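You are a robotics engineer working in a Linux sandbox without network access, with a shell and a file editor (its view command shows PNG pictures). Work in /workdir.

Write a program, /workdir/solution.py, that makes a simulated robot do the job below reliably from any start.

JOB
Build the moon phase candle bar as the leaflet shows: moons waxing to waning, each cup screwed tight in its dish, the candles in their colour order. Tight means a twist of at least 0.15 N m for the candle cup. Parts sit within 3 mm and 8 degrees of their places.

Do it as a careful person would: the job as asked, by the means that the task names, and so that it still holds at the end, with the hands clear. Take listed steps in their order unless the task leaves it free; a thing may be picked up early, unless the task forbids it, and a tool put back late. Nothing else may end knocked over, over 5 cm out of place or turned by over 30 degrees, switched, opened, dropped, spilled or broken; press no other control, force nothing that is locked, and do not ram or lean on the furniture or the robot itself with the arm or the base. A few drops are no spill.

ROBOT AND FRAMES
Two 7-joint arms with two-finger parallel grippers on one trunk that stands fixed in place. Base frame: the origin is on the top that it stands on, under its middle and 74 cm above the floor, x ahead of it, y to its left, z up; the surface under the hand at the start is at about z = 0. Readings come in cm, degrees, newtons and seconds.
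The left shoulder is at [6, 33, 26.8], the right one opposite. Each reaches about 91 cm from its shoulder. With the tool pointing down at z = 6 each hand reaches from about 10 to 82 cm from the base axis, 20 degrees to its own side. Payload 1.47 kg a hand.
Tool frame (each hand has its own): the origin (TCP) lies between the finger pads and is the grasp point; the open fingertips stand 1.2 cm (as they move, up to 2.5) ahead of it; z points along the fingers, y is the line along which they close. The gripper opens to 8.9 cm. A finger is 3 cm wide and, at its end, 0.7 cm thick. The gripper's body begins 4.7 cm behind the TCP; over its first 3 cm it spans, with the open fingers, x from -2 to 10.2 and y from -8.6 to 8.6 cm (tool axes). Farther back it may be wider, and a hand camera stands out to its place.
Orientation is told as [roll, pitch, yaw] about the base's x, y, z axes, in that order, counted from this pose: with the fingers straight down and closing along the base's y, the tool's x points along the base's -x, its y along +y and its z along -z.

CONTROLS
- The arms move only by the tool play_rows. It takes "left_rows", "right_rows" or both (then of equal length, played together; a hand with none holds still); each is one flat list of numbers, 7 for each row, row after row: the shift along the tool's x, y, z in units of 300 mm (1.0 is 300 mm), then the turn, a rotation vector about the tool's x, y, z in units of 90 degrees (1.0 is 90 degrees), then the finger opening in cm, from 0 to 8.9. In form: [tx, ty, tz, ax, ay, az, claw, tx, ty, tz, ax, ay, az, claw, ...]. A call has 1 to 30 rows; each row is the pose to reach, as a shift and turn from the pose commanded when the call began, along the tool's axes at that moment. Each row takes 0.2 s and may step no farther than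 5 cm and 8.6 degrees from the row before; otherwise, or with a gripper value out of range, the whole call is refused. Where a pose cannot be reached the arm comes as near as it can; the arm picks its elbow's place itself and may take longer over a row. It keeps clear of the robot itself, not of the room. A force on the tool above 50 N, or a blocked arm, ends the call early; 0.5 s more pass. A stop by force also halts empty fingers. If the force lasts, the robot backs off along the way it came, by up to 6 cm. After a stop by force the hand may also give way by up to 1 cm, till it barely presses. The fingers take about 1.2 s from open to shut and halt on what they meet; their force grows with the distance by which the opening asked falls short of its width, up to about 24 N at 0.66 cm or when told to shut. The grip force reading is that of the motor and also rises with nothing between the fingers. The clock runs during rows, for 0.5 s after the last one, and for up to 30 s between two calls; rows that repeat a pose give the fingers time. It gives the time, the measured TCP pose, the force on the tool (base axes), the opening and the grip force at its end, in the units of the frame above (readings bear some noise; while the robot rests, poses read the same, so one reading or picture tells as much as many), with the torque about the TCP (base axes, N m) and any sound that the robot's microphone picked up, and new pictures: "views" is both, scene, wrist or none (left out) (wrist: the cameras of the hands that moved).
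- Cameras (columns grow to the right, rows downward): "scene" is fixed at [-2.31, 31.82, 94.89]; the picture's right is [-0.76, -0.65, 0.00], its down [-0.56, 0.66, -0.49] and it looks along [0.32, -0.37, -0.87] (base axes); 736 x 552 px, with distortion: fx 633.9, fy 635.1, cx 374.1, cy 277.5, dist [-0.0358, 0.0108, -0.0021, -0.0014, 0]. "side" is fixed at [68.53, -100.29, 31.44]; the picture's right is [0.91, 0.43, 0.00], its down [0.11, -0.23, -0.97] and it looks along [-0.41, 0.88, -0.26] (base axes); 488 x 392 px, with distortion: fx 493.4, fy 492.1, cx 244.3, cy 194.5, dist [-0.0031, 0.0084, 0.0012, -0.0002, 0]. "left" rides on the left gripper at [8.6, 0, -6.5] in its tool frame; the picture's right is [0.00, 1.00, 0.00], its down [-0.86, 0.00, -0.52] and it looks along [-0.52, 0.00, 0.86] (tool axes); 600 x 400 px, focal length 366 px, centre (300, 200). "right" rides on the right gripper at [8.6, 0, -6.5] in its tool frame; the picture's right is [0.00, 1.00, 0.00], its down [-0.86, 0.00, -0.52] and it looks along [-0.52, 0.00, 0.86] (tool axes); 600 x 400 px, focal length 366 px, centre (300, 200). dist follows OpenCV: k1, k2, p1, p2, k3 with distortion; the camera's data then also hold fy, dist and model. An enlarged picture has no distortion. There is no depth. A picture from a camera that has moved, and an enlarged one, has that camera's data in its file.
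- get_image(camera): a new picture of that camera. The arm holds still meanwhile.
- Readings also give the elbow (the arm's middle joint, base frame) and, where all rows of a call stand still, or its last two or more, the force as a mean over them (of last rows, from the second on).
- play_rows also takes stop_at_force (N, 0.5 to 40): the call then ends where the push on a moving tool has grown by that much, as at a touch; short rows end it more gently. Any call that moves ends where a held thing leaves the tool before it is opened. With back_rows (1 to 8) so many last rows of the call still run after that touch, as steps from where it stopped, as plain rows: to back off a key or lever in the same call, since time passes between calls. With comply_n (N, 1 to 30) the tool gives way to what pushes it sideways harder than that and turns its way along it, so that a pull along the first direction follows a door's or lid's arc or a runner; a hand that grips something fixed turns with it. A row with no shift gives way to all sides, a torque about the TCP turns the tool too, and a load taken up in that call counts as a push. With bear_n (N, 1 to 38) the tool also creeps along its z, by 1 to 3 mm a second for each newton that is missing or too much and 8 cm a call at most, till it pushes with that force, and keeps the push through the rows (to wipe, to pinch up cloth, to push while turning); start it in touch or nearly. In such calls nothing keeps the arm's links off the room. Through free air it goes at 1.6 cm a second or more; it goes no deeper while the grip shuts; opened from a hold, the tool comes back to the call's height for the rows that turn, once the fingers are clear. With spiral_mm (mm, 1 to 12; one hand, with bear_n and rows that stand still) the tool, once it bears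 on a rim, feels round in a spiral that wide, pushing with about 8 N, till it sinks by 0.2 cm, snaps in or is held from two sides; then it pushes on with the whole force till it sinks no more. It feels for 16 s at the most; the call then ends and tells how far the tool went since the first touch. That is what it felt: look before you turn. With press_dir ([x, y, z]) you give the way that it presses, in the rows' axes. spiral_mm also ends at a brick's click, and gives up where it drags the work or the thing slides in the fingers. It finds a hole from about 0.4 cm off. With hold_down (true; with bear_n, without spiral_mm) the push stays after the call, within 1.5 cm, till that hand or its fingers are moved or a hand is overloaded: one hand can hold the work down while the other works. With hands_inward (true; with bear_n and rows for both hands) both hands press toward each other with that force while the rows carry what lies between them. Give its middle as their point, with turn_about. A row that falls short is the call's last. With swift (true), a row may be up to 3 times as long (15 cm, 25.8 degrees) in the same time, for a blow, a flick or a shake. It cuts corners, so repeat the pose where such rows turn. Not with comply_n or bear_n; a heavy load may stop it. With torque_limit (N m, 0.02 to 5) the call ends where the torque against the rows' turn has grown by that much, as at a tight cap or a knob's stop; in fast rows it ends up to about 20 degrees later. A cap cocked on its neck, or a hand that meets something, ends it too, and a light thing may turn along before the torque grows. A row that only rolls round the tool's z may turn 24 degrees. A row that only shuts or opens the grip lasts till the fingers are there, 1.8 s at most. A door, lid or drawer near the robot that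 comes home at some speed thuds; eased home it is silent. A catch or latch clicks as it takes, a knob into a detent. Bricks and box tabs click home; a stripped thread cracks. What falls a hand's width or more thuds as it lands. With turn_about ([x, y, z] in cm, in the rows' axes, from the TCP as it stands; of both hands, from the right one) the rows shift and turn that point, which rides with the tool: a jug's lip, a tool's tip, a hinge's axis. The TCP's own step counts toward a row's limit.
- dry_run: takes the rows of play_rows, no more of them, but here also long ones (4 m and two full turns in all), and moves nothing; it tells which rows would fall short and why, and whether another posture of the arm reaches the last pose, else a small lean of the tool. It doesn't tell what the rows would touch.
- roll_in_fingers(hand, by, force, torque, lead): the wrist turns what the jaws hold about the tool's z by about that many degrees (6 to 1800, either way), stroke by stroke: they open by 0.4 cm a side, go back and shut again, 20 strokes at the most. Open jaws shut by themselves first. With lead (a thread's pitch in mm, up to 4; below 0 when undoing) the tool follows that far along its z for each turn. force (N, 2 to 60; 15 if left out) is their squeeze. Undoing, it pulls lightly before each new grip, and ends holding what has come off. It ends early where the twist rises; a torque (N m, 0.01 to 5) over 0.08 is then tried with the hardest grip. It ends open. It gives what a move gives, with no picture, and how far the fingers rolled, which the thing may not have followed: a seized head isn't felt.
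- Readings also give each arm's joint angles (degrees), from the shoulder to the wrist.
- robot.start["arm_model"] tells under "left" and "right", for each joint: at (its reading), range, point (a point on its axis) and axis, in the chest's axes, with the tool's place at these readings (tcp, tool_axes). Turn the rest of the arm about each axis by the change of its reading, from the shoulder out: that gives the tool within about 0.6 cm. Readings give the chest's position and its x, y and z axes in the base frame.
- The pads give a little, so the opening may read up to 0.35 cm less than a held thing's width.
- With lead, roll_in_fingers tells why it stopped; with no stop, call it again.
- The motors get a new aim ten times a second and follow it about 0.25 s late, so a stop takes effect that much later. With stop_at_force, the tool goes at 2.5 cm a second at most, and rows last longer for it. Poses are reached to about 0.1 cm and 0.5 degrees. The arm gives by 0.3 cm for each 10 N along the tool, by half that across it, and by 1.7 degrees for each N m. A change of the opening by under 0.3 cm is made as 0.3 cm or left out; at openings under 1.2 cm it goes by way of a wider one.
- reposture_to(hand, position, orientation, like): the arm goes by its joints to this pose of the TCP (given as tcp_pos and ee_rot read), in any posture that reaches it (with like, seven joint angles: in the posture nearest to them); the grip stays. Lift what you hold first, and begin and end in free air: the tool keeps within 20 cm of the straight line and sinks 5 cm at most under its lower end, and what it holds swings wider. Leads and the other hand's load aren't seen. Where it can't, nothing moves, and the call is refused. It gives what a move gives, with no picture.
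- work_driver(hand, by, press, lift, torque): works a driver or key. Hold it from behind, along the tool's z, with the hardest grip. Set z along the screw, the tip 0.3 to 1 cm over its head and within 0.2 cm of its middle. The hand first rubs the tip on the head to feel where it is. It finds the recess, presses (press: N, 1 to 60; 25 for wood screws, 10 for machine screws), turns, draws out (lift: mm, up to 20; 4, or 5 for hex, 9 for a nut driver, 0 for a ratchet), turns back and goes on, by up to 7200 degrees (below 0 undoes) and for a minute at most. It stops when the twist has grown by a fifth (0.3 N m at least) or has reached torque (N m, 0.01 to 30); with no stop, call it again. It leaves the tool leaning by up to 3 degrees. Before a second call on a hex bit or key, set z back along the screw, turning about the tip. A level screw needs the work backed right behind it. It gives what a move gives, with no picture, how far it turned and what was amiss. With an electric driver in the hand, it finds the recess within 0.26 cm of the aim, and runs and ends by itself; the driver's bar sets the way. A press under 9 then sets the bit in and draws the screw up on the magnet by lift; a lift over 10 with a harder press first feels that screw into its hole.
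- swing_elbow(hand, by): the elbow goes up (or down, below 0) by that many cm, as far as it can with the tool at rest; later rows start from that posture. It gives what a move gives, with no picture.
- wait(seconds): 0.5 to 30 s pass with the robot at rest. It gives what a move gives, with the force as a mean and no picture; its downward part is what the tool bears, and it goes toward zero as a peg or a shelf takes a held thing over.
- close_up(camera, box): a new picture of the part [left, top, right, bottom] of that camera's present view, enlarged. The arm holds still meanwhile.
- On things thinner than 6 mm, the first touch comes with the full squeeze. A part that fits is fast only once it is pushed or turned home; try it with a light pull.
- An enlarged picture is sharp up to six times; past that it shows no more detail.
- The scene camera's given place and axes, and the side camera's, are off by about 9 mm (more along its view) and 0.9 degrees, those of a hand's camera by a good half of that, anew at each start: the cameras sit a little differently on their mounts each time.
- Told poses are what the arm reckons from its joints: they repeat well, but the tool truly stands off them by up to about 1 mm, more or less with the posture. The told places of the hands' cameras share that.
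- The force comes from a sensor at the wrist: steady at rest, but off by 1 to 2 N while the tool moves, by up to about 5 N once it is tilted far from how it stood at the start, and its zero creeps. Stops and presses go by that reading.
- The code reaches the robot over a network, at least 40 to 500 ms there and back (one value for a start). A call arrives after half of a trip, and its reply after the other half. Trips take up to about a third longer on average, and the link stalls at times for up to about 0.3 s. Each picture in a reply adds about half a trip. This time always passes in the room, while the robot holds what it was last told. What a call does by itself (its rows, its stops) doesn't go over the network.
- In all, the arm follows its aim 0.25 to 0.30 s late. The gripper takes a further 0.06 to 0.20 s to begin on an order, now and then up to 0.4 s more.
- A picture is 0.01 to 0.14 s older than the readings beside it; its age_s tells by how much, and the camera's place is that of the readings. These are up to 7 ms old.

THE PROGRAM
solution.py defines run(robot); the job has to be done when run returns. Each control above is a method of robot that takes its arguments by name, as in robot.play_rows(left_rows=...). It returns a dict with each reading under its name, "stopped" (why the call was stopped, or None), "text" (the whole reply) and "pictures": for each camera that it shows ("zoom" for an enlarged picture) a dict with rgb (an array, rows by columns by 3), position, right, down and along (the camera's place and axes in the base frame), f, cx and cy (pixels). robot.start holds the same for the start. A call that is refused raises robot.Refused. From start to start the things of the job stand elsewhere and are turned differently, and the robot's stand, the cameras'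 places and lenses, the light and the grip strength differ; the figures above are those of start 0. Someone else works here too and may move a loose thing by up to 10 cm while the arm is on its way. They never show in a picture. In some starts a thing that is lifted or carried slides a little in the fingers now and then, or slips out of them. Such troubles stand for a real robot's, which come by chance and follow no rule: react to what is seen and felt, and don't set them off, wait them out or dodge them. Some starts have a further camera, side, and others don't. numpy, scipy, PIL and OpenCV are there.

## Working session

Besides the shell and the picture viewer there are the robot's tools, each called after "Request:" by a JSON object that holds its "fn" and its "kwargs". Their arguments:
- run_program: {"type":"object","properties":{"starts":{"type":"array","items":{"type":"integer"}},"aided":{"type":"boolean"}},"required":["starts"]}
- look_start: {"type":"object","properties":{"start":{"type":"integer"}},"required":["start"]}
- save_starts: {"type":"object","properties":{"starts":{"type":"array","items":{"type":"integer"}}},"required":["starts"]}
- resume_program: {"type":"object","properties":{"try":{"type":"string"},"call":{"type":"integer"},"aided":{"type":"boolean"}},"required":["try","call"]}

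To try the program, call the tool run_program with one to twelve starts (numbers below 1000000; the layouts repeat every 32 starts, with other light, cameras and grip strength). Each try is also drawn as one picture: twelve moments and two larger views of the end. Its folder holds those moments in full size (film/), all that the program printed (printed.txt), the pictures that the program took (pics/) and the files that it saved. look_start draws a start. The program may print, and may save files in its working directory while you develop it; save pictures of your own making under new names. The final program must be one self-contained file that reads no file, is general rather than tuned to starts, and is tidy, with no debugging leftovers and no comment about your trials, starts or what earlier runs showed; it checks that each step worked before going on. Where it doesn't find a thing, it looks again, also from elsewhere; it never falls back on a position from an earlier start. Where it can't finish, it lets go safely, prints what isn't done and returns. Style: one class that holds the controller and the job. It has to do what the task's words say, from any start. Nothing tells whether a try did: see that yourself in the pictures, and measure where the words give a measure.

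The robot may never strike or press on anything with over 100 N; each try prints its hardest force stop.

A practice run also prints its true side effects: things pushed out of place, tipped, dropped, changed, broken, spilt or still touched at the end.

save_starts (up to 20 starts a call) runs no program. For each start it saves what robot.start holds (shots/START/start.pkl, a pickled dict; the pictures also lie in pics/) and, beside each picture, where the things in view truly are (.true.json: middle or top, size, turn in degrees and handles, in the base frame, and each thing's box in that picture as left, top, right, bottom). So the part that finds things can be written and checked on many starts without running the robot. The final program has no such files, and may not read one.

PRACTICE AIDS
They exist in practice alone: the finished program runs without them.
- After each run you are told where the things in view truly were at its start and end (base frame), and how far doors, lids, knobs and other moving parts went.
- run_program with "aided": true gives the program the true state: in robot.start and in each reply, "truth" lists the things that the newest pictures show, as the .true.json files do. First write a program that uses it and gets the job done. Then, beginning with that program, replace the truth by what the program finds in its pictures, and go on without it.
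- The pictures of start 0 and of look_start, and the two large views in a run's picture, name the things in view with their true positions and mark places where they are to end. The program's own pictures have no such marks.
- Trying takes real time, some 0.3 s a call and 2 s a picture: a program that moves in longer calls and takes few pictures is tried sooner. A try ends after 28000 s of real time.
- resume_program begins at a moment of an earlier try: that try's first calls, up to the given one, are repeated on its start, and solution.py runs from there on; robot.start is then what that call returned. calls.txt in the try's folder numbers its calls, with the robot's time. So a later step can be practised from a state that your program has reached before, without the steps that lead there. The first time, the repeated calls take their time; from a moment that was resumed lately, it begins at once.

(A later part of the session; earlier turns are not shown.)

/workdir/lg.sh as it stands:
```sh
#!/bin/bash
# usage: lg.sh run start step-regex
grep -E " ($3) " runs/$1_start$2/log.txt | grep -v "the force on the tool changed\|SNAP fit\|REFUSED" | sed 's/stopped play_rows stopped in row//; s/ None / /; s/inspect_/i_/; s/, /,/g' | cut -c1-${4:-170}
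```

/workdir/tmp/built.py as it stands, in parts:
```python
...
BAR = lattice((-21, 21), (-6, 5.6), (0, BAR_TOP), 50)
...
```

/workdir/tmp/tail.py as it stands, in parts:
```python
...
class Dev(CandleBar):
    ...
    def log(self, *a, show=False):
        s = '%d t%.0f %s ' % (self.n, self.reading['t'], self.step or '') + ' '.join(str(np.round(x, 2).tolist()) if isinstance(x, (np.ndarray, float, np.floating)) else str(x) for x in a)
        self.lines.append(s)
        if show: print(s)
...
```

Request:
{"fn": "run_program", "kwargs": {"starts": [54,61,110,56,58,59,60,131,52,51]}}

```text
start 54: the program ran to its end; ended at 1934 s after 870 calls; force stops 0; side effects: none; picture: runs/053_start54/film.png
truly, at the start (base frame, cm): candle bar middle [21.6, -19.7, 1.7], turned -86.0 degrees; crescent moon middle [33.1, 3.0, 4.1], turned -91.0 degrees; half moon middle [36.8, -55.0, 4.1], turned 94.0 degrees; gibbous moon middle [33.2, 14.2, 4.1], turned -91.0 degrees; full moon middle [33.1, 9.1, 4.1], turned -91.0 degrees; gibbous moon middle [36.4, -49.1, 4.1], turned -86.0 degrees; crescent moon middle [35.9, -42.1, 4.1], turned -86.0 degrees; drip dish middle [20.1, 13.6, 0.6], turned 172.0 degrees; drip dish middle [41.4, 9.0, 0.6], turned -89.0 degrees; drip dish middle [16.2, -49.4, 0.6], turned 53.0 degrees; drip dish middle [4.9, -42.0, 0.6], turned 16.0 degrees; chime candle middle [33.8, -21.4, 5.6], turned -92.0 degrees; chime candle middle [33.9, -16.2, 5.6], turned -92.0 degrees; chime candle middle [33.7, -26.6, 5.6], turned -92.0 degrees; chime candle middle [34.1, -11.0, 5.6], turned -92.0 degrees; candle cup middle [8.6, -19.9, 1.2], turned -107.0 degrees
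truly, at the end (base frame, cm): candle bar middle [21.5, -19.6, 1.7], turned -86.0 degrees; crescent moon middle [24.0, -2.5, 4.3], turned -86.0 degrees; half moon middle [25.8, -30.4, 4.3], turned 94.0 degrees; gibbous moon middle [24.8, -14.1, 4.3], turned -86.0 degrees; full moon middle [25.1, -19.4, 4.3], turned -86.0 degrees; gibbous moon middle [25.5, -24.6, 4.3], turned 94.0 degrees; half moon middle [24.4, -8.3, 4.3], turned -87.0 degrees; crescent moon middle [26.2, -36.2, 4.3], turned 94.0 degrees; drip dish middle [18.2, -4.7, 2.7], turned 116.0 degrees; drip dish middle [18.8, -14.7, 2.7], turned -85.0 degrees; drip dish middle [20.2, -34.7, 2.7], turned 132.0 degrees; drip dish middle [19.5, -24.7, 2.7], turned -146.0 degrees; chime candle middle [18.1, -4.8, 8.9], turned -102.0 degrees; chime candle middle [18.8, -14.8, 8.9], turned -118.0 degrees; chime candle middle [19.5, -24.7, 8.9], turned -72.0 degrees; chime candle middle [20.1, -34.7, 8.9], turned -147.0 degrees
The candle bar is built.
done 19 calls 860 t 1934.0 real 3941 cpu 151 MB 296

start 61: the program ran to its end; ended at 1731 s after 727 calls; force stops 0; side effects: none; picture: runs/053_start61/film.png
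truly, at the start (base frame, cm): candle bar middle [21.1, -10.5, 1.7], turned -97.0 degrees; crescent moon middle [34.2, 13.2, 4.1], turned -91.0 degrees; half moon middle [34.6, -39.9, 4.1], turned 90.0 degrees; gibbous moon middle [34.4, 24.4, 4.1], turned -91.0 degrees; full moon middle [34.3, 19.4, 4.1], turned -91.0 degrees; gibbous moon middle [34.6, -34.0, 4.1], turned -90.0 degrees; half moon middle [34.1, 8.7, 4.1], turned 89.0 degrees; crescent moon middle [34.6, -27.0, 4.1], turned -90.0 degrees; drip dish middle [42.9, 11.6, 0.6], turned 52.0 degrees; drip dish middle [6.1, 19.0, 0.6], turned -32.0 degrees; drip dish middle [9.4, -48.9, 0.6], turned -120.0 degrees; drip dish middle [23.4, -43.8, 0.6], turned 43.0 degrees; chime candle middle [34.0, -10.9, 5.6], turned -93.0 degrees; chime candle middle [34.3, -5.7, 5.6], turned -93.0 degrees; chime candle middle [33.8, -16.1, 5.6], turned -93.0 degrees; chime candle middle [34.5, -0.5, 5.6], turned -93.0 degrees
truly, at the end (base frame, cm): candle bar middle [20.5, -9.8, 1.7], turned -97.0 degrees; crescent moon middle [26.2, 6.5, 4.3], turned -97.0 degrees; half moon middle [22.7, -21.2, 4.3], turned 83.0 degrees; gibbous moon middle [24.7, -5.1, 4.3], turned -97.0 degrees; full moon middle [24.0, -10.3, 4.3], turned -97.0 degrees; gibbous moon middle [23.4, -15.5, 4.3], turned 83.0 degrees; half moon middle [25.4, 0.7, 4.3], turned -97.0 degrees; crescent moon middle [21.9, -27.0, 4.3], turned 83.0 degrees; drip dish middle [18.7, -4.5, 2.7], turned 55.0 degrees; drip dish middle [20.0, 5.4, 2.7], turned -10.0 degrees; drip dish middle [16.3, -24.3, 2.7], turned 69.0 degrees; drip dish middle [17.4, -14.5, 2.7], turned 67.0 degrees; chime candle middle [20.0, 5.4, 8.9], turned -99.0 degrees; chime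 candle middle [18.7, -4.5, 8.9], turned -100.0 degrees; chime candle middle [17.4, -14.5, 8.9], turned -70.0 degrees; chime candle middle [16.2, -24.4, 8.9], turned -100.0 degrees
The candle bar is built.
done 19 calls 722 t 1730.4 real 3518 cpu 121 MB 285

start 110: the program ran to its end; ended at 1821 s after 782 calls; force stops 0; side effects: none; picture: runs/053_start110/film.png
truly, at the start (base frame, cm): candle bar middle [24.6, -9.8, 1.7], turned -89.0 degrees; crescent moon middle [38.5, 11.6, 4.1], turned -90.0 degrees; half moon middle [41.7, -41.4, 4.1], turned 76.0 degrees; gibbous moon middle [38.5, 22.8, 4.1], turned -90.0 degrees; full moon middle [38.5, 17.8, 4.1], turned -90.0 degrees; gibbous moon middle [43.2, -35.7, 4.1], turned -104.0 degrees; half moon middle [38.5, 7.1, 4.1], turned 90.0 degrees; crescent moon middle [44.9, -28.9, 4.1], turned -104.0 degrees; drip dish middle [54.7, 11.6, 0.6], turned 3.0 degrees; drip dish middle [26.3, 28.1, 0.6], turned -84.0 degrees; drip dish middle [7.7, -9.4, 0.6], turned -59.0 degrees; drip dish middle [8.7, -23.2, 0.6], turned 138.0 degrees; chime candle middle [36.1, -11.3, 5.6], turned -94.0 degrees; chime candle middle [36.4, -6.1, 5.6], turned -94.0 degrees; chime candle middle [35.7, -16.4, 5.6], turned -94.0 degrees; chime candle middle [36.8, -0.9, 5.6], turned -94.0 degrees
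truly, at the end (base frame, cm): candle bar middle [24.5, -9.7, 1.7], turned -89.0 degrees; crescent moon middle [27.9, 7.1, 4.3], turned -89.0 degrees; half moon middle [28.3, -20.8, 4.3], turned 91.0 degrees; gibbous moon middle [28.1, -4.5, 4.3], turned -90.0 degrees; full moon middle [28.1, -9.7, 4.3], turned -90.0 degrees; gibbous moon middle [28.2, -15.0, 4.3], turned 91.0 degrees; half moon middle [28.0, 1.4, 4.3], turned -89.0 degrees; crescent moon middle [28.3, -26.6, 4.3], turned 91.0 degrees; drip dish middle [22.1, -4.7, 2.7], turned -71.0 degrees; drip dish middle [21.9, 5.3, 2.7], turned -144.0 degrees; drip dish middle [22.2, -14.7, 2.7], turned 141.0 degrees; drip dish middle [22.3, -24.7, 2.7], turned -176.0 degrees; chime candle middle [21.9, 5.2, 8.9], turned -64.0 degrees; chime candle middle [22.1, -4.8, 8.9], turned -63.0 degrees; chime candle middle [22.2, -14.8, 8.9], turned -109.0 degrees; chime candle middle [22.3, -24.8, 8.9], turned -63.0 degrees
537 t1361 cup3 INJECTED
cup 4: the arm has no room to screw the cup
The candle bar is built.
done 19 calls 773 t 1821.1 real 3596 cpu 139 MB 306

start 56: the program ran to its end; ended at 1434 s after 723 calls; force stops 0; side effects: none; picture: runs/053_start56/film.png
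truly, at the start (base frame, cm): candle bar middle [24.5, -29.5, 1.7], turned -81.0 degrees; crescent moon middle [38.9, -2.6, 4.1], turned -95.0 degrees; half moon middle [38.8, -56.0, 4.1], turned 84.0 degrees; gibbous moon middle [39.8, 8.5, 4.1], turned -95.0 degrees; full moon middle [39.4, 3.5, 4.1], turned -95.0 degrees; gibbous moon middle [39.4, -50.2, 4.1], turned -96.0 degrees; half moon middle [38.5, -7.1, 4.1], turned 85.0 degrees; crescent moon middle [40.2, -43.2, 4.1], turned -96.0 degrees; drip dish middle [23.5, 2.0, 0.6], turned -89.0 degrees; drip dish middle [36.6, 20.0, 0.6], turned 162.0 degrees; drip dish middle [17.9, -62.4, 0.6], turned 114.0 degrees; drip dish middle [24.9, -73.4, 0.6], turned -99.0 degrees; chime candle middle [39.0, -26.0, 5.6], turned -95.0 degrees; chime candle middle [39.4, -20.8, 5.6], turned -95.0 degrees; chime candle middle [38.5, -31.2, 5.6], turned -95.0 degrees; chime candle middle [39.9, -15.7, 5.6], turned -95.0 degrees
truly, at the end (base frame, cm): candle bar middle [24.6, -29.3, 1.7], turned -81.0 degrees; crescent moon middle [25.6, -12.1, 4.3], turned -81.0 degrees; half moon middle [29.9, -39.7, 4.3], turned 99.0 degrees; gibbous moon middle [27.4, -23.6, 4.3], turned -81.0 degrees; full moon middle [28.2, -28.7, 4.3], turned -81.0 degrees; gibbous moon middle [29.0, -33.9, 4.3], turned 99.0 degrees; half moon middle [26.5, -17.8, 4.3], turned -81.0 degrees; crescent moon middle [30.8, -45.4, 4.3], turned 99.0 degrees; drip dish middle [21.6, -24.7, 2.7], turned -35.0 degrees; drip dish middle [20.0, -14.8, 2.7], turned -159.0 degrees; drip dish middle [23.1, -34.6, 2.7], turned -162.0 degrees; drip dish middle [24.6, -44.4, 2.7], turned -18.0 degrees; chime candle middle [20.0, -14.8, 8.9], turned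 -116.0 degrees; chime candle middle [21.5, -24.7, 8.9], turned -71.0 degrees; chime candle middle [23.1, -34.6, 8.9], turned -26.0 degrees; chime candle middle [24.6, -44.4, 8.9], turned -175.0 degrees
The candle bar is built.
done 19 calls 720 t 1434.3 real 3081 cpu 103 MB 279

start 58: the program ran to its end; ended at 1896 s after 1018 calls; force stops 0; side effects: none; picture: runs/053_start58/film.png
truly, at the start (base frame, cm): candle bar middle [25.8, 24.9, 1.7], turned -92.0 degrees; crescent moon middle [38.5, 46.6, 4.1], turned -90.0 degrees; half moon middle [36.9, -8.1, 4.1], turned 82.0 degrees; gibbous moon middle [38.5, 57.8, 4.1], turned -90.0 degrees; full moon middle [38.5, 52.8, 4.1], turned -90.0 degrees; gibbous moon middle [37.8, -2.3, 4.1], turned -98.0 degrees; half moon middle [38.5, 42.2, 4.1], turned 90.0 degrees; crescent moon middle [38.8, 4.6, 4.1], turned -98.0 degrees; drip dish middle [47.9, 69.4, 0.6], turned -133.0 degrees; drip dish middle [13.3, 25.0, 0.6], turned 114.0 degrees; drip dish middle [14.6, -16.6, 0.6], turned -44.0 degrees; drip dish middle [13.0, -0.6, 0.6], turned 86.0 degrees; chime candle middle [37.3, 21.7, 5.6], turned -90.0 degrees; chime candle middle [37.3, 26.9, 5.6], turned -90.0 degrees; chime candle middle [37.3, 16.5, 5.6], turned -90.0 degrees; chime candle middle [37.3, 32.1, 5.6], turned -90.0 degrees
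truly, at the end (base frame, cm): candle bar middle [25.5, 23.8, 1.7], turned -92.0 degrees; crescent moon middle [29.6, 40.5, 4.3], turned -92.0 degrees; half moon middle [28.7, 12.6, 4.3], turned 88.0 degrees; gibbous moon middle [29.2, 28.9, 4.3], turned -92.0 degrees; full moon middle [29.0, 23.7, 4.3], turned 88.0 degrees; gibbous moon middle [28.9, 18.4, 4.3], turned 88.0 degrees; half moon middle [29.4, 34.7, 4.3], turned -92.0 degrees; crescent moon middle [28.5, 6.8, 4.3], turned 88.0 degrees; drip dish middle [23.6, 38.9, 2.7], turned -166.0 degrees; drip dish middle [23.3, 28.9, 2.7], turned 82.0 degrees; drip dish middle [22.5, 8.9, 2.7], turned 74.0 degrees; drip dish middle [22.9, 18.9, 2.7], turned -79.0 degrees; chime candle middle [23.6, 38.9, 8.9], turned -2.0 degrees; chime candle middle [23.2, 28.9, 8.9], turned -62.0 degrees; chime candle middle [22.9, 18.9, 8.9], turned -107.0 degrees; chime candle middle [22.5, 8.9, 8.9], turned -137.0 degrees
376 t653 cup0 INJECTED
cup 1: the arm has no room to screw the cup
cup 3: the cup is not in the hand
cup 3: the cup is not in the hand
The candle bar is built.
done 19 calls 1009 t 1896.4 real 4255 cpu 184 MB 340

start 59: the program ran to its end; ended at 1978 s after 970 calls; force stops 0; side effects: none; picture: runs/053_start59/film.png
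truly, at the start (base frame, cm): candle bar middle [26.3, -27.1, 1.7], turned -95.0 degrees; crescent moon middle [39.5, -1.7, 4.1], turned -90.0 degrees; half moon middle [40.0, -57.7, 4.1], turned 90.0 degrees; gibbous moon middle [39.5, 9.5, 4.1], turned -90.0 degrees; full moon middle [39.5, 4.5, 4.1], turned -90.0 degrees; gibbous moon middle [40.0, -51.8, 4.1], turned -90.0 degrees; half moon middle [39.4, -6.2, 4.1], turned 90.0 degrees; crescent moon middle [40.1, -44.8, 4.1], turned -90.0 degrees; drip dish middle [17.9, 15.6, 0.6], turned 96.0 degrees; drip dish middle [17.8, -0.2, 0.6], turned -5.0 degrees; drip dish middle [51.5, -48.3, 0.6], turned 89.0 degrees; drip dish middle [7.1, -60.2, 0.6], turned -106.0 degrees; chime candle middle [41.4, -28.7, 5.6], turned -77.0 degrees; chime candle middle [40.3, -23.7, 5.6], turned -77.0 degrees; chime candle middle [42.6, -33.8, 5.6], turned -77.0 degrees; chime candle middle [39.2, -18.6, 5.6], turned -77.0 degrees
truly, at the end (base frame, cm): candle bar middle [26.2, -27.1, 1.7], turned -95.0 degrees; crescent moon middle [31.2, -10.6, 4.3], turned -95.0 degrees; half moon middle [28.9, -38.4, 4.3], turned 85.0 degrees; gibbous moon middle [30.2, -22.1, 4.3], turned -95.0 degrees; full moon middle [29.8, -27.4, 4.3], turned -95.0 degrees; gibbous moon middle [29.3, -32.6, 4.3], turned 85.0 degrees; half moon middle [30.7, -16.3, 4.3], turned -95.0 degrees; crescent moon middle [28.4, -44.1, 4.3], turned 85.0 degrees; drip dish middle [25.1, -11.9, 2.7], turned 44.0 degrees; drip dish middle [24.3, -21.9, 2.7], turned 54.0 degrees; drip dish middle [23.3, -31.8, 2.7], turned 144.0 degrees; drip dish middle [22.6, -41.8, 2.7], turned -6.0 degrees; chime candle middle [25.1, -11.9, 8.9], turned 38.0 degrees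; chime candle middle [24.2, -21.9, 8.9], turned -38.0 degrees; chime candle middle [23.4, -31.9, 8.9], turned -22.0 degrees; chime candle middle [22.5, -41.8, 8.9], turned -142.0 degrees
dish 1: the dish is not in the hand
719 t1530 cup3 INJECTED
cup 4: the arm has no room to screw the cup
The candle bar is built.
done 19 calls 966 t 1977.6 real 4174 cpu 171 MB 317

start 60: the program ran to its end; ended at 1758 s after 844 calls; force stops 0; side effects: none; picture: runs/053_start60/film.png
truly, at the start (base frame, cm): candle bar middle [26.2, -17.6, 1.7], turned -96.0 degrees; crescent moon middle [47.4, 7.7, 4.1], turned -73.0 degrees; half moon middle [40.1, -50.2, 4.1], turned 87.0 degrees; gibbous moon middle [44.1, 18.4, 4.1], turned -73.0 degrees; full moon middle [45.6, 13.6, 4.1], turned -73.0 degrees; gibbous moon middle [40.3, -44.3, 4.1], turned -93.0 degrees; half moon middle [48.7, 3.4, 4.1], turned 107.0 degrees; crescent moon middle [40.7, -37.3, 4.1], turned -93.0 degrees; drip dish middle [19.7, 18.1, 0.6], turned -166.0 degrees; drip dish middle [10.4, -11.5, 0.6], turned -134.0 degrees; drip dish middle [16.7, -57.0, 0.6], turned 177.0 degrees; drip dish middle [49.7, -45.1, 0.6], turned 131.0 degrees; chime candle middle [40.1, -19.0, 5.6], turned -101.0 degrees; chime candle middle [41.1, -13.9, 5.6], turned -101.0 degrees; chime candle middle [39.1, -24.1, 5.6], turned -101.0 degrees; chime candle middle [42.1, -8.8, 5.6], turned -101.0 degrees
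truly, at the end (base frame, cm): candle bar middle [26.2, -17.5, 1.7], turned -96.0 degrees; crescent moon middle [31.6, -1.2, 4.3], turned -96.0 degrees; half moon middle [28.6, -28.9, 4.3], turned 84.0 degrees; gibbous moon middle [30.3, -12.7, 4.3], turned -96.0 degrees; full moon middle [29.8, -17.9, 4.3], turned -96.0 degrees; gibbous moon middle [29.2, -23.1, 4.3], turned 84.0 degrees; half moon middle [31.0, -7.0, 4.3], turned -97.0 degrees; crescent moon middle [28.0, -34.7, 4.3], turned 83.0 degrees; drip dish middle [25.5, -2.4, 2.7], turned 154.0 degrees; drip dish middle [24.4, -12.3, 2.7], turned -96.0 degrees; drip dish middle [22.2, -32.1, 2.7], turned -135.0 degrees; drip dish middle [23.3, -22.2, 2.7], turned 155.0 degrees; chime candle middle [25.4, -2.4, 8.9], turned -119.0 degrees; chime candle middle [24.4, -12.3, 8.9], turned -122.0 degrees; chime candle middle [23.3, -22.2, 8.9], turned -48.0 degrees; chime candle middle [22.2, -32.2, 8.9], turned -129.0 degrees
481 t1073 cup2 INJECTED
cup 3: the arm has no room to screw the cup
The candle bar is built.
done 19 calls 840 t 1758.0 real 3902 cpu 137 MB 323

start 131: the program ran to its end; ended at 1668 s after 761 calls; force stops 0; side effects: none; picture: runs/053_start131/film.png
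truly, at the start (base frame, cm): candle bar middle [15.1, -4.9, 1.7], turned 89.0 degrees; crescent moon middle [28.6, 12.5, 4.1], turned -94.0 degrees; half moon middle [28.5, -41.4, 4.1], turned 90.0 degrees; gibbous moon middle [29.3, 23.7, 4.1], turned -94.0 degrees; full moon middle [29.0, 18.6, 4.1], turned -94.0 degrees; gibbous moon middle [28.5, -35.6, 4.1], turned -90.0 degrees; half moon middle [28.3, 8.0, 4.1], turned 86.0 degrees; crescent moon middle [28.5, -28.6, 4.1], turned -90.0 degrees; drip dish middle [1.5, 12.3, 0.6], turned 121.0 degrees; drip dish middle [10.1, 23.1, 0.6], turned 10.0 degrees; drip dish middle [18.4, -35.9, 0.6], turned 79.0 degrees; drip dish middle [35.8, -50.7, 0.6], turned -79.0 degrees; chime candle middle [28.8, -14.3, 5.6], turned -92.0 degrees; chime candle middle [29.0, -9.1, 5.6], turned -92.0 degrees; chime candle middle [28.7, -19.5, 5.6], turned -92.0 degrees; chime candle middle [29.2, -3.9, 5.6], turned -92.0 degrees
truly, at the end (base frame, cm): candle bar middle [15.2, -4.9, 1.7], turned 89.0 degrees; crescent moon middle [11.8, 12.0, 4.3], turned -91.0 degrees; half moon middle [11.4, -15.9, 4.3], turned 89.0 degrees; gibbous moon middle [11.6, 0.4, 4.3], turned -91.0 degrees; full moon middle [11.6, -4.8, 4.3], turned -90.0 degrees; gibbous moon middle [11.5, -10.1, 4.3], turned 89.0 degrees; half moon middle [11.7, 6.2, 4.3], turned -90.0 degrees; crescent moon middle [11.4, -21.7, 4.3], turned 89.0 degrees; drip dish middle [17.6, 0.1, 2.7], turned 90.0 degrees; drip dish middle [17.7, 10.1, 2.7], turned 69.0 degrees; drip dish middle [17.5, -9.9, 2.7], turned -136.0 degrees; drip dish middle [17.3, -19.9, 2.7], turned 145.0 degrees; chime candle middle [17.4, -19.9, 8.9], turned -33.0 degrees; chime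 candle middle [17.5, -9.9, 8.9], turned -108.0 degrees; chime candle middle [17.6, 0.1, 8.9], turned -48.0 degrees; chime candle middle [17.7, 10.1, 8.9], turned -62.0 degrees
The candle bar is built.
done 19 calls 755 t 1668.3 real 3631 cpu 146 MB 295

start 52: the program ran to its end; ended at 1644 s after 819 calls; force stops 0; side effects: none; picture: runs/053_start52/film.png
truly, at the start (base frame, cm): candle bar middle [27.3, -15.0, 1.7], turned -91.0 degrees; crescent moon middle [37.8, 9.8, 4.1], turned -89.0 degrees; half moon middle [46.2, -45.9, 4.1], turned 82.0 degrees; gibbous moon middle [37.7, 21.0, 4.1], turned -89.0 degrees; full moon middle [37.7, 15.9, 4.1], turned -89.0 degrees; gibbous moon middle [47.1, -40.1, 4.1], turned -98.0 degrees; half moon middle [37.9, 5.3, 4.1], turned 91.0 degrees; crescent moon middle [48.0, -33.2, 4.1], turned -98.0 degrees; drip dish middle [47.2, 5.2, 0.6], turned -125.0 degrees; drip dish middle [11.1, -9.3, 0.6], turned 32.0 degrees; drip dish middle [21.5, -55.7, 0.6], turned 167.0 degrees; drip dish middle [33.3, -46.0, 0.6], turned 22.0 degrees; chime candle middle [41.8, -17.5, 5.6], turned -101.0 degrees; chime candle middle [42.8, -12.4, 5.6], turned -101.0 degrees; chime candle middle [40.9, -22.6, 5.6], turned -101.0 degrees; chime candle middle [43.8, -7.3, 5.6], turned -101.0 degrees
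truly, at the end (base frame, cm): candle bar middle [27.3, -14.9, 1.7], turned -91.0 degrees; crescent moon middle [31.2, 1.9, 4.3], turned -92.0 degrees; half moon middle [30.7, -26.0, 4.3], turned 89.0 degrees; gibbous moon middle [31.0, -9.7, 4.3], turned -91.0 degrees; full moon middle [30.9, -15.0, 4.3], turned -91.0 degrees; gibbous moon middle [30.8, -20.2, 4.3], turned 89.0 degrees; half moon middle [31.1, -3.9, 4.3], turned -91.0 degrees; crescent moon middle [30.6, -31.8, 4.3], turned 89.0 degrees; drip dish middle [25.2, 0.2, 2.7], turned -142.0 degrees; drip dish middle [25.0, -9.9, 2.7], turned 31.0 degrees; drip dish middle [24.7, -29.8, 2.7], turned -136.0 degrees; drip dish middle [24.9, -19.8, 2.7], turned 50.0 degrees; chime candle middle [25.2, 0.1, 8.9], turned -72.0 degrees; chime candle middle [25.0, -9.8, 8.9], turned -72.0 degrees; chime candle middle [24.8, -19.9, 8.9], turned -117.0 degrees; chime candle middle [24.6, -29.9, 8.9], turned -26.0 degrees
575 t1258 cup3 INJECTED
cup 4: the arm has no room to screw the cup
The candle bar is built.
done 19 calls 808 t 1644.4 real 3390 cpu 160 MB 318

start 51: the program ran to its end; ended at 1821 s after 925 calls; force stops 0; side effects: none; picture: runs/053_start51/film.png
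truly, at the start (base frame, cm): candle bar middle [22.7, -24.5, 1.7], turned -89.0 degrees; crescent moon middle [35.4, 3.9, 4.1], turned -83.0 degrees; half moon middle [35.1, -56.2, 4.1], turned 96.0 degrees; gibbous moon middle [34.0, 15.1, 4.1], turned -83.0 degrees; full moon middle [34.6, 10.0, 4.1], turned -83.0 degrees; gibbous moon middle [34.5, -50.4, 4.1], turned -84.0 degrees; half moon middle [35.9, -0.5, 4.1], turned 97.0 degrees; crescent moon middle [33.7, -43.4, 4.1], turned -84.0 degrees; drip dish middle [30.2, 27.3, 0.6], turned 127.0 degrees; drip dish middle [12.1, 10.6, 0.6], turned 9.0 degrees; drip dish middle [19.4, -51.4, 0.6], turned 20.0 degrees; drip dish middle [3.0, -45.3, 0.6], turned -106.0 degrees; chime candle middle [34.6, -21.0, 5.6], turned -86.0 degrees; chime candle middle [34.3, -15.8, 5.6], turned -86.0 degrees; chime candle middle [35.0, -26.2, 5.6], turned -86.0 degrees; chime candle middle [33.9, -10.6, 5.6], turned -86.0 degrees
truly, at the end (base frame, cm): candle bar middle [22.6, -24.3, 1.7], turned -89.0 degrees; crescent moon middle [26.0, -7.5, 4.3], turned -89.0 degrees; half moon middle [26.3, -35.3, 4.3], turned 91.0 degrees; gibbous moon middle [26.1, -19.1, 4.3], turned -89.0 degrees; full moon middle [26.2, -24.3, 4.3], turned -89.0 degrees; gibbous moon middle [26.2, -29.6, 4.3], turned 91.0 degrees; half moon middle [26.0, -13.3, 4.3], turned -89.0 degrees; crescent moon middle [26.4, -41.1, 4.3], turned 91.0 degrees; drip dish middle [20.0, -9.4, 2.7], turned 53.0 degrees; drip dish middle [20.2, -19.3, 2.7], turned 25.0 degrees; drip dish middle [20.4, -39.3, 2.7], turned 81.0 degrees; drip dish middle [20.2, -29.3, 2.7], turned 104.0 degrees; chime candle middle [20.0, -9.4, 8.9], turned -115.0 degrees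; chime candle middle [20.1, -19.4, 8.9], turned 65.0 degrees; chime candle middle [20.3, -29.4, 8.9], turned -85.0 degrees; chime candle middle [20.4, -39.3, 8.9], turned -161.0 degrees
445 t886 cup1 INJECTED
cup 2: the arm has no room to screw the cup
The candle bar is built.
done 19 calls 921 t 1821.1 real 3830 cpu 143 MB 330
```

```bash
cd /workdir; cat > tmp/rolls3.py <<'EOF'
import glob,re,sys
for f in sorted(glob.glob(f'runs/{sys.argv[1]}_start*/log.txt')):
    L=open(f).read().split('\n'); tot={}; kinds={}; dev={}
    for i,l in enumerate(L):
        w=l.split()
        if len(w)<4: continue
        if w[3]=='stroke':
            tot[w[2]]=tot.get(w[2],0)+float(w[4]); kinds.setdefault(w[2],[]).append('%d%s'%(float(w[4]),'T' if 'twist' in l else ''))
            v=eval(l[l.rindex('['):]); dev[w[2]]=max(dev.get(w[2],0),abs(v[0]),abs(v[1]))
        elif 'fingers rolled' in l and not any(' stroke ' in x for x in L[i+1:i+2]):
            a=float(re.search(r"fingers rolled: (-?[\d.]+)",l)[1]); tot[w[2]]=tot.get(w[2],0)+a; kinds.setdefault(w[2],[]).append('R%d%s'%(a,'T' if any('twist' in x for x in L[i-2:i]) else ''))
    print(f.split('/')[1],' | '.join('%s %d %s%s'%(k,tot[k],'..'.join([kinds[k][0],kinds[k][-1]]),' n%d dev%.2f'%(len(kinds[k]),dev[k]) if k in dev else '') for k in tot))
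    for l in L:
        if re.search('SETBACK|BLOCKED|sound|BAR FAILED',l) and 'no room to screw' not in l: print('    ',l[:150])
EOF
python tmp/rolls3.py 053 | cut -c1-230
```

```text
053_start110 cup0 1094 R1050..R44T | cup1 1104 R1000..R104T | cup2 1193 R1020..R173T | cup3 1127 119..47T n10 dev0.14
     634 t1532 cup3 BLOCKED left the arm cannot get there [72, 29, 0, 88, 0, 62, 15] -> [74, 30, 0, 92, 0, 58, 15]
053_start131 cup0 1142 120..22T n10 dev0.08 | cup1 1124 R980..R144T | cup2 1102 R1040..R62T | cup3 1110 R970..R140T
053_start51 cup0 1083 R950..R133T | cup1 1091 120..10T n10 dev0.06 | cup2 1111 120..33T n10 dev0.07 | cup3 1113 119..35T n10 dev0.07
     264 t456 dish2 BLOCKED right the arm cannot get down there [-59, -31, -29, 167, 158, -43, -98] -> [-63, -30, -27, 166, 161, -42, -103]
053_start52 cup0 1119 R990..R129T | cup1 1084 R1030..R54T | cup2 1080 R1070..R10T | cup3 1108 119..28T n10 dev0.27
     346 t674 cup1 BLOCKED right the arm cannot get there [41, -77, 52, 170, 59, 80, 118] -> [46, -74, 56, 173, 61, 73, 120]
053_start54 cup0 1104 R1000..R104T | cup1 1101 R1100..R1T | cup2 1390 120..0T n16 dev0.07 | cup3 1099 120..19T n10 dev0.10
     397 t849 cup1 BLOCKED left the arm cannot get down there [163, 29, 2, 163, 125, -48, 13] -> [167, 29, -2, 163, 126, -46, 11]
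     408 t884 cup1 BLOCKED left the arm cannot get there [14, -68, 56, 165, -122, -52, -12] -> [13, -71, 61, 169, -117, -52, -11]
053_start56 cup0 1101 R1100..R1T | cup1 1087 120..4T n10 dev0.07 | cup2 1093 120..15T n10 dev0.09 | cup3 1105 R1050..R55T
053_start58 cup0 1106 120..26T n10 dev0.14 | cup1 1086 120..5T n10 dev0.09 | cup2 1085 R1000..R85T | cup3 1081 R1080..R1T
     658 t1168 cup2 SETBACK the cup is not in the hand
     723 t1269 cup2 BLOCKED left the arm cannot get there [55, -82, 63, 166, 61, 87, 127] -> [49, -89, 68, 168, 68, 93, 123]
     731 t1284 cup2 SETBACK the cup is not in the hand
053_start59 cup0 1070 R1050..R20T | cup1 1073 R1073T..R1073T | cup2 1111 119..33T n10 dev0.08 | cup3 1123 120..42T n10 dev0.09
     225 t416 dish0 SETBACK the dish is not in the hand
053_start60 cup0 1094 R1050..R44T | cup1 1088 R1000..R88T | cup2 1117 120..35T n10 dev0.08 | cup3 1126 120..37T n10 dev0.08
053_start61 cup0 1084 R1030..R54T | cup1 1094 R940..R154T | cup2 1092 R1000..R92T | cup3 1144 119..1T n11 dev0.10
```

View /workdir/runs/053_start61/film.png

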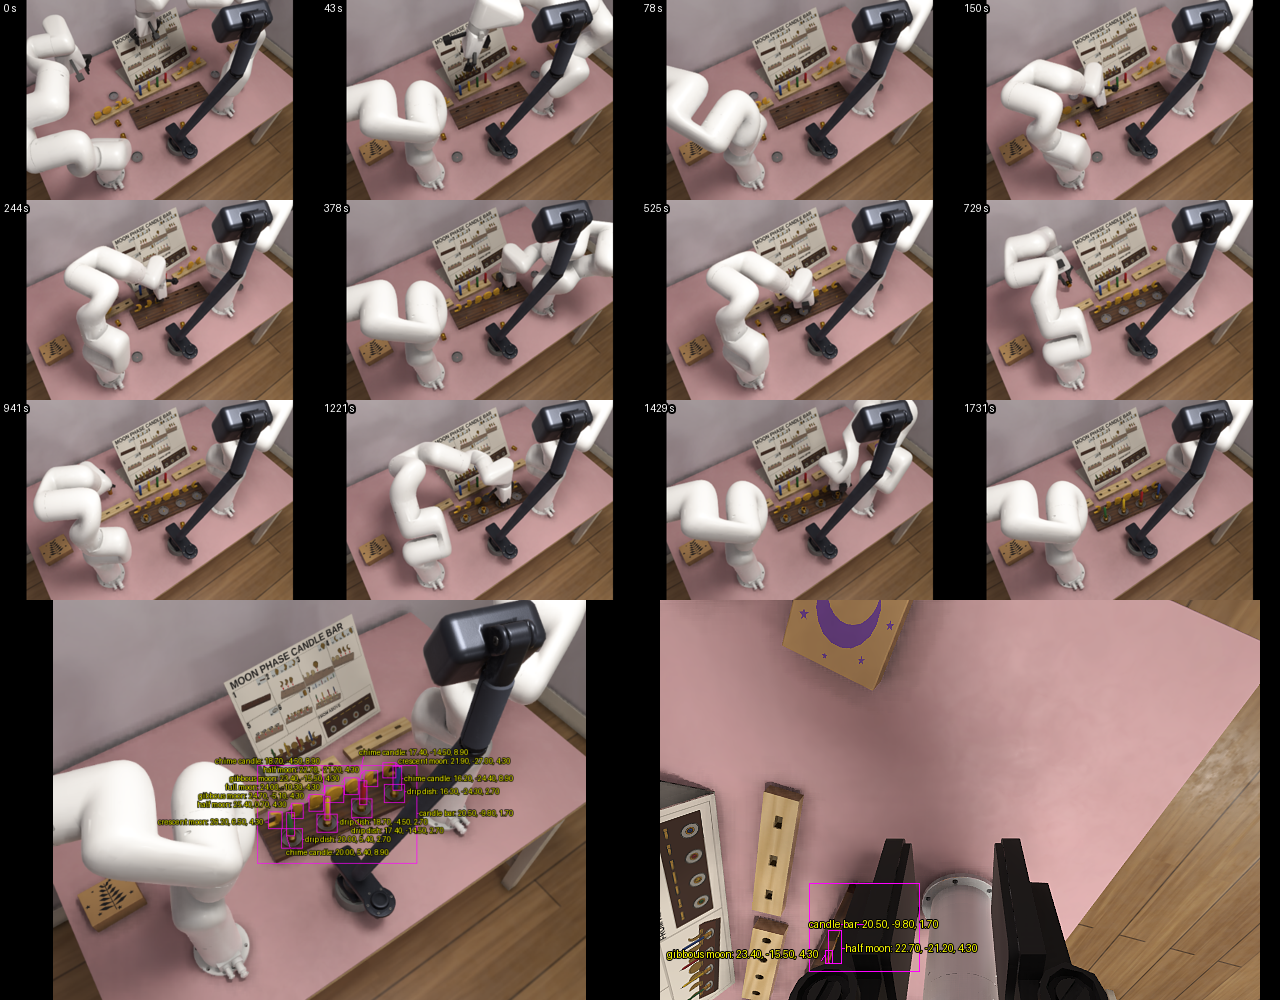

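```bash
cd /workdir; ./lg.sh 053 54 cup2 200 | tail -32; echo; ./lg.sh 053 61 cup3 200 | tail -9
```

```text
567 t1295 cup2 stroke 120.2  [0.01,-0.01,0.06]
572 t1308 cup2 stroke 120.2  [0.0,-0.02,0.08]
577 t1320 cup2 stroke 120.2  [-0.01,-0.03,0.1]
582 t1333 cup2 stroke 120.4  [0.0,-0.04,0.09]
587 t1346 cup2 stroke 120.2  [-0.01,-0.03,0.07]
592 t1358 cup2 stroke 120.2  [-0.01,-0.03,0.08]
597 t1371 cup2 stroke 120.2  [-0.01,-0.03,0.07]
602 t1384 cup2 stroke 120.1  [-0.02,-0.06,0.06]
606 t1392 cup2  5 (right hand): the torque grew by the amount asked; th [19.49,-24.81,6.78] F [-0.2,-0.1,0.8] w 2.21
609 t1410 cup2 ['fingers rolled: 40.0','strokes: 2'] [19.42,-24.78,6.68] q [90,-21,-46,163,154,-35,-81]
609 t1410 cup2 stroke 63.8  [-0.06,0.01,-0.01]
613 t1418 cup2  9 (right hand): the torque grew by the amount asked; th [19.48,-24.79,6.74] F [0.7,-0.3,0.3] w 2.24
616 t1427 cup2 ['fingers rolled: 40.0','strokes: 1'] [19.43,-24.77,6.72] q [90,-21,-45,163,154,-35,-66]
616 t1427 cup2 stroke 76.2  [-0.05,0.02,0.03]
620 t1433 cup2  2 (right hand): the torque grew by the amount asked; th [19.49,-24.78,6.71] F [0.2,0.9,0.3] w 2.38
623 t1443 cup2 ['fingers rolled: 40.0','strokes: 1'] [19.48,-24.8,6.6] q [93,-22,-48,163,151,-35,-63]
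623 t1443 cup2 stroke 40.4  [0.0,-0.01,-0.09]
627 t1450 cup2  3 (right hand): the torque grew by the amount asked; th [19.47,-24.78,6.84] F [-0.2,0.6,0.5] w 2.38
630 t1460 cup2 ['fingers rolled: 40.0','strokes: 1'] [19.41,-24.77,6.67] q [94,-22,-48,163,151,-36,-62]
630 t1460 cup2 stroke 43.0  [-0.07,0.02,-0.02]
634 t1467 cup2  3 (right hand): the torque grew by the amount asked; th [19.51,-24.78,6.77] F [0.4,0.6,0.7] w 2.38
637 t1484 cup2 ['fingers rolled: 40.0','strokes: 2'] [19.46,-24.78,6.66] q [95,-23,-49,164,150,-36,-61]
637 t1484 cup2 stroke 43.5  [-0.02,0.01,-0.03]
641 t1491 cup2  2 (right hand): the torque grew by the amount asked; th [19.48,-24.79,6.75] F [-0.1,0.2,0.2] w 2.38
644 t1500 cup2 ['fingers rolled: 40.0','strokes: 1'] [19.46,-24.77,6.66] q [95,-23,-49,163,150,-36,-61]
644 t1500 cup2 stroke 40.9  [-0.02,0.02,-0.03]
648 t1507 cup2  2 (right hand): the torque grew by the amount asked; th [19.48,-24.77,6.71] F [0.1,1.0,0.2] w 2.31
651 t1522 cup2 stopped roll_in_fingers the twist at the wrist rose to the torque asked for [19.47,-24.79,6.63] F [0.0,0.4,0.4] w 3.53
651 t1522 cup2 ['fingers rolled: 0.0','strokes: 2'] [19.47,-24.79,6.63] q [107,-31,-56,166,139,-41,-86]
651 t1522 cup2 stroke 0.4 the twist at the wri [-0.01,0.0,-0.06]
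654 t1526 cup2 bar d [0.03,-0.04] -0.04
654 t1526 cup2 shows ('cup',2) [0.69]

606 t1504 cup3  6 (right hand): the torque grew by the amount asked; th [16.3,-24.33,6.89] F [0.2,-0.2,-0.4] w 2.2
609 t1522 cup3 ['fingers rolled: 40.0','strokes: 2'] [16.26,-24.38,6.79] q [114,-39,-51,171,136,-45,-108]
609 t1522 cup3 stroke 63.5  [-0.03,0.01,-0.05]
613 t1528 cup3  2 (right hand): the torque grew by the amount asked; th [16.29,-24.43,6.93] F [0.6,0.1,0.0] w 2.36
616 t1543 cup3 stopped roll_in_fingers the twist at the wrist rose to the torque asked for [16.28,-24.35,6.81] F [0.5,0.0,-0.2] w 3.53
616 t1543 cup3 ['fingers rolled: 1.0','strokes: 2'] [16.28,-24.35,6.81] q [120,-43,-54,172,132,-49,-127]
616 t1543 cup3 stroke 1.3 the twist at the wri [-0.01,0.04,-0.03]
619 t1547 cup3 bar d [0.09,-0.04] 0.04
619 t1547 cup3 shows ('cup',3) [0.77]
```

```bash
cd /workdir; for r in 032 036 041 050 053; do echo "run $r: $(ls -d runs/${r}_start* | wc -l) starts"; grep -h SETBACK runs/${r}_start*/log.txt | cut -d' ' -f3- | sed 's/[0-9] SETBACK/:/' | sort | uniq -c | sort -rn | head -12; done; ./lg.sh 053 58 cup2 170 | grep -B4 -A1 "SETBACK"; ./lg.sh 053 59 dish0 170 | head -8
```

```text
run 032: 10 starts
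      9 cup: no way was found to bring the cup to its place
      3 cup: there is no free way
      2 cup: the cup is not in the hand
      2 cup: the cup could not be brought within reach
      1 moon: the moon is not in the hand
      1 dish: the dish is not in the hand
      1 dish: no dish for this place is in sight
      1 cup: the hand met something on its way to the cup
run 036: 10 starts
     10 moon: the moon is not where it was
      4 cup: the cup is not in the hand
      1 cup: the bar is not where it was
run 041: 10 starts
      9 candle: no candle for this place is in sight
      8 cup: the arm cannot get down there
      2 dish: the dish is not in the hand
      2 cup: the cup is not in the hand
      1 cup: the hand met something on its way to the cup
      1 cup: the cup is not where it was
      1 candle: the candle is not seen in its place
run 050: 10 starts
      4 cup: the cup does not go into its place
      3 cup: the cup is not where it was
      3 cup: the cup is not in the hand
      3 cup: no cup for this place is in sight
      1 dish: the dish is not in the hand
      1 dish: the arm was stopped on its way
      1 cup: the cup neither tightens nor comes off
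      1 cup: the arm was stopped on its way
      1 cup: the arm cannot get down there
run 053: 10 starts
      6 cup: the arm has no room to screw the cup
      2 cup: the cup is not in the hand
      1 dish: the dish is not in the hand
646 t1147 cup2 take left cup cost 2.15 tilt -25.0 q [122,-48,-34,173,145,-29,9]
647 t1152 cup2 vias 2
654 t1160 cup2 sight take cup [5.97,10.15,1.2] ax [-0.39,-0.92,-0.0] d [-0.01,-0.26] score 0.88
658 t1168 cup2  8 (left hand): the held thing left the tool; the comman [6.24,10.71,8.26] F [0.5,0.3,-0.8] w 1.63
658 t1168 cup2 SETBACK the cup is not in the hand
660 t1171 cup2 SNAP survey
--
723 t1269 cup2 stage to [18.0,-14.0,1.2] ax [1.0,0.0,0.0]
723 t1269 cup2 take left cup cost 5.4 tilt 0.0 q [77,-36,19,169,30,55,136]
727 t1275 cup2 sight take cup [-1.92,12.35,1.2] ax [-0.42,-0.91,-0.0] d [0.08,0.16] score 0.86
731 t1284 cup2  9 (left hand): the held thing left the tool; the comman [-1.48,12.13,8.24] F [0.9,0.3,0.0] w 1.56
731 t1284 cup2 SETBACK the cup is not in the hand
733 t1287 cup2 SNAP survey
216 t399 dish0 SNAP real 747
216 t399 dish0 take right dish cost 0.0 tilt 0.0 q [76,16,0,120,0,44,1]
217 t403 dish0 vias 1
222 t409 dish0 sight take dish [17.85,15.61,0.0] ax [0.0,0.0,1.0] d [-0.19,-0.1] score 0.94
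225 t416 dish0 SETBACK the dish is not in the hand
227 t420 dish0 SNAP survey
268 t473 dish0 bar d [0.0,0.01] -0.41
268 t473 dish0 stock 20 6s cagr(41,-29)66 caye(40,-24)71 care(43,-34)60 cabl(39,-19)78 cu(13,-41)80 cu(47,-10)79 cu(11,-22)78 cu(14,-55)71 di(19,9)80 di(51,-48)74 di(18,-
```

```bash
cd /workdir; f=$(grep -l "moon is not in the hand" runs/032_start*/log.txt); echo $f; grep -B5 -A6 "moon is not in the hand" $f | cut -c1-200; grep -c "held thing left" runs/0{32,36,41,50,53}_start*/log.txt | grep -v ":0" | tr '\n' ' '; echo; grep -h "held thing left" runs/0{32,36,41,50,53}_start*/log.txt | cut -d' ' -f3,4-5 | sort | uniq -c; grep -h "dish . *SETBACK\|dish.\ SETBACK the dish is not in" -B3 runs/0{32,41,50,53}_start*/log.txt | cut -c1-150 | grep -v SNAP | head -24
```

```text
runs/032_start35/log.txt
121 t201 moon2 vias 2
125 t207 moon2 sight inspect_moon moon gibbous [28.5, -35.0, 2.0] ax [0.0, 0.0, 1.0] d [-0.07, -0.08] score 0.93
125 t207 moon2 take right moon gibbous cost 1.18 tilt -20.0 q [-26, -35, -3, 164, 18, 61, 51]
129 t211 moon2 sight take moon gibbous [28.48, -34.9, 2.0] ax [0.0, 0.0, 1.0] d [-0.03, 0.1] score 0.89
133 t220 moon2 stopped play_rows stopped in row 8 (right hand): the held thing left the tool; the comma [28.51, -35.98, 11.74] F [-0.1, 0.2, 0.0] w 0.0
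133 t220 moon2 SETBACK the moon is not in the hand
135 t223 moon2 SNAP survey
160 t254 moon2 bar d [0.03, -0.15] -0.51
160 t254 moon2 stock 12 4s cagr(29,-14)64 caye(29,-9)60 care(29,-19)56 cabl(29,-4)67 mofu(29,19)77 mocr(29,13)77 mogi(30,24)75 moha(28,8)74 mogi(28,-36)74 cu(42,13)77 cu(35,16)76 cu(-4,-8)73 di(2,12)8
185 t289 moon2 bar d [-0.0, -0.03] 0.09
185 t289 moon2 stock 24 8s cagr(29,-14)63 caye(29,-9)56 care(29,-19)59 cabl(29,-4)64 mogi(29,-35)76 mocr(29,13)76 mofu(29,19)75 mogi(30,24)73 moha(28,8)71 cu(42,13)76 cu(35,16)75 cu(-4,-8)72 di(2,12)8
185 t289 moon2 SNAP real 667
runs/032_start35/log.txt:1 runs/032_start40/log.txt:1 runs/036_start77/log.txt:1 runs/036_start82/log.txt:1 runs/041_start68/log.txt:1 runs/050_start25/log.txt:1 runs/050_start26/log.txt:1 runs/050_start30/log.txt:1 runs/053_start58/log.txt:2 
      2 cup1 stopped play_rows
      1 cup1 stopped reposture_to
      3 cup2 stopped play_rows
      2 cup3 stopped play_rows
      1 dish3 stopped reposture_to
      1 moon2 stopped play_rows
277 t399 dish3 take right dish None cost 1.11 tilt -20.0 q [-73, -6, 0, 145, 1, 60, 1]
278 t401 dish3 vias 1
283 t406 dish3 sight take dish None [14.01, -58.6, 0.0] ax [0.0, 0.0, 1.0] d [0.02, -0.0] score 0.95
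286 t411 dish3 SETBACK the dish is not in the hand
--
213 t406 dish0 take left dish None cost 1.66 tilt -20.0 q [-67, 9, 0, 128, 3, 63, 7]
219 t418 dish0 sight take dish None [21.56, 64.87, 0.0] ax [0.0, 0.0, 1.0] d [-0.01, 0.01] score 0.92
222 t425 dish0 SETBACK the dish is not in the hand
--
237 t366 dish0 take right dish None cost 1.94 tilt 0.0 q [-31, -10, 0, 153, 0, 38, -1]
238 t368 dish0 vias 2
244 t376 dish0 sight take dish None [35.81, -50.65, -0.0] ax [0.0, 0.0, 1.0] d [0.03, 0.02] score 0.9
247 t383 dish0 SETBACK the dish is not in the hand
--
229 t456 dish1 take left dish None cost 5.94 tilt -38.0 q [65, -14, 0, 159, -7, 72, -6]
230 t459 dish1 vias 1
234 t463 dish1 sight take dish None [13.18, 25.1, 0.0] ax [0.0, 0.0, 1.0] d [-0.16, 0.12] score 0.87
237 t470 dish1 SETBACK the dish is not in the hand
--
216 t399 dish0 take right dish None cost 0.0 tilt 0.0 q [76, 16, 0, 120, 0, 44, 1]
217 t403 dish0 vias 1
222 t409 dish0 sight take dish None [17.85, 15.61, 0.0] ax [0.0, 0.0, 1.0] d [-0.19, -0.1] score 0.94
225 t416 dish0 SETBACK the dish is not in the handgrep: warning: stray \ before white space
```

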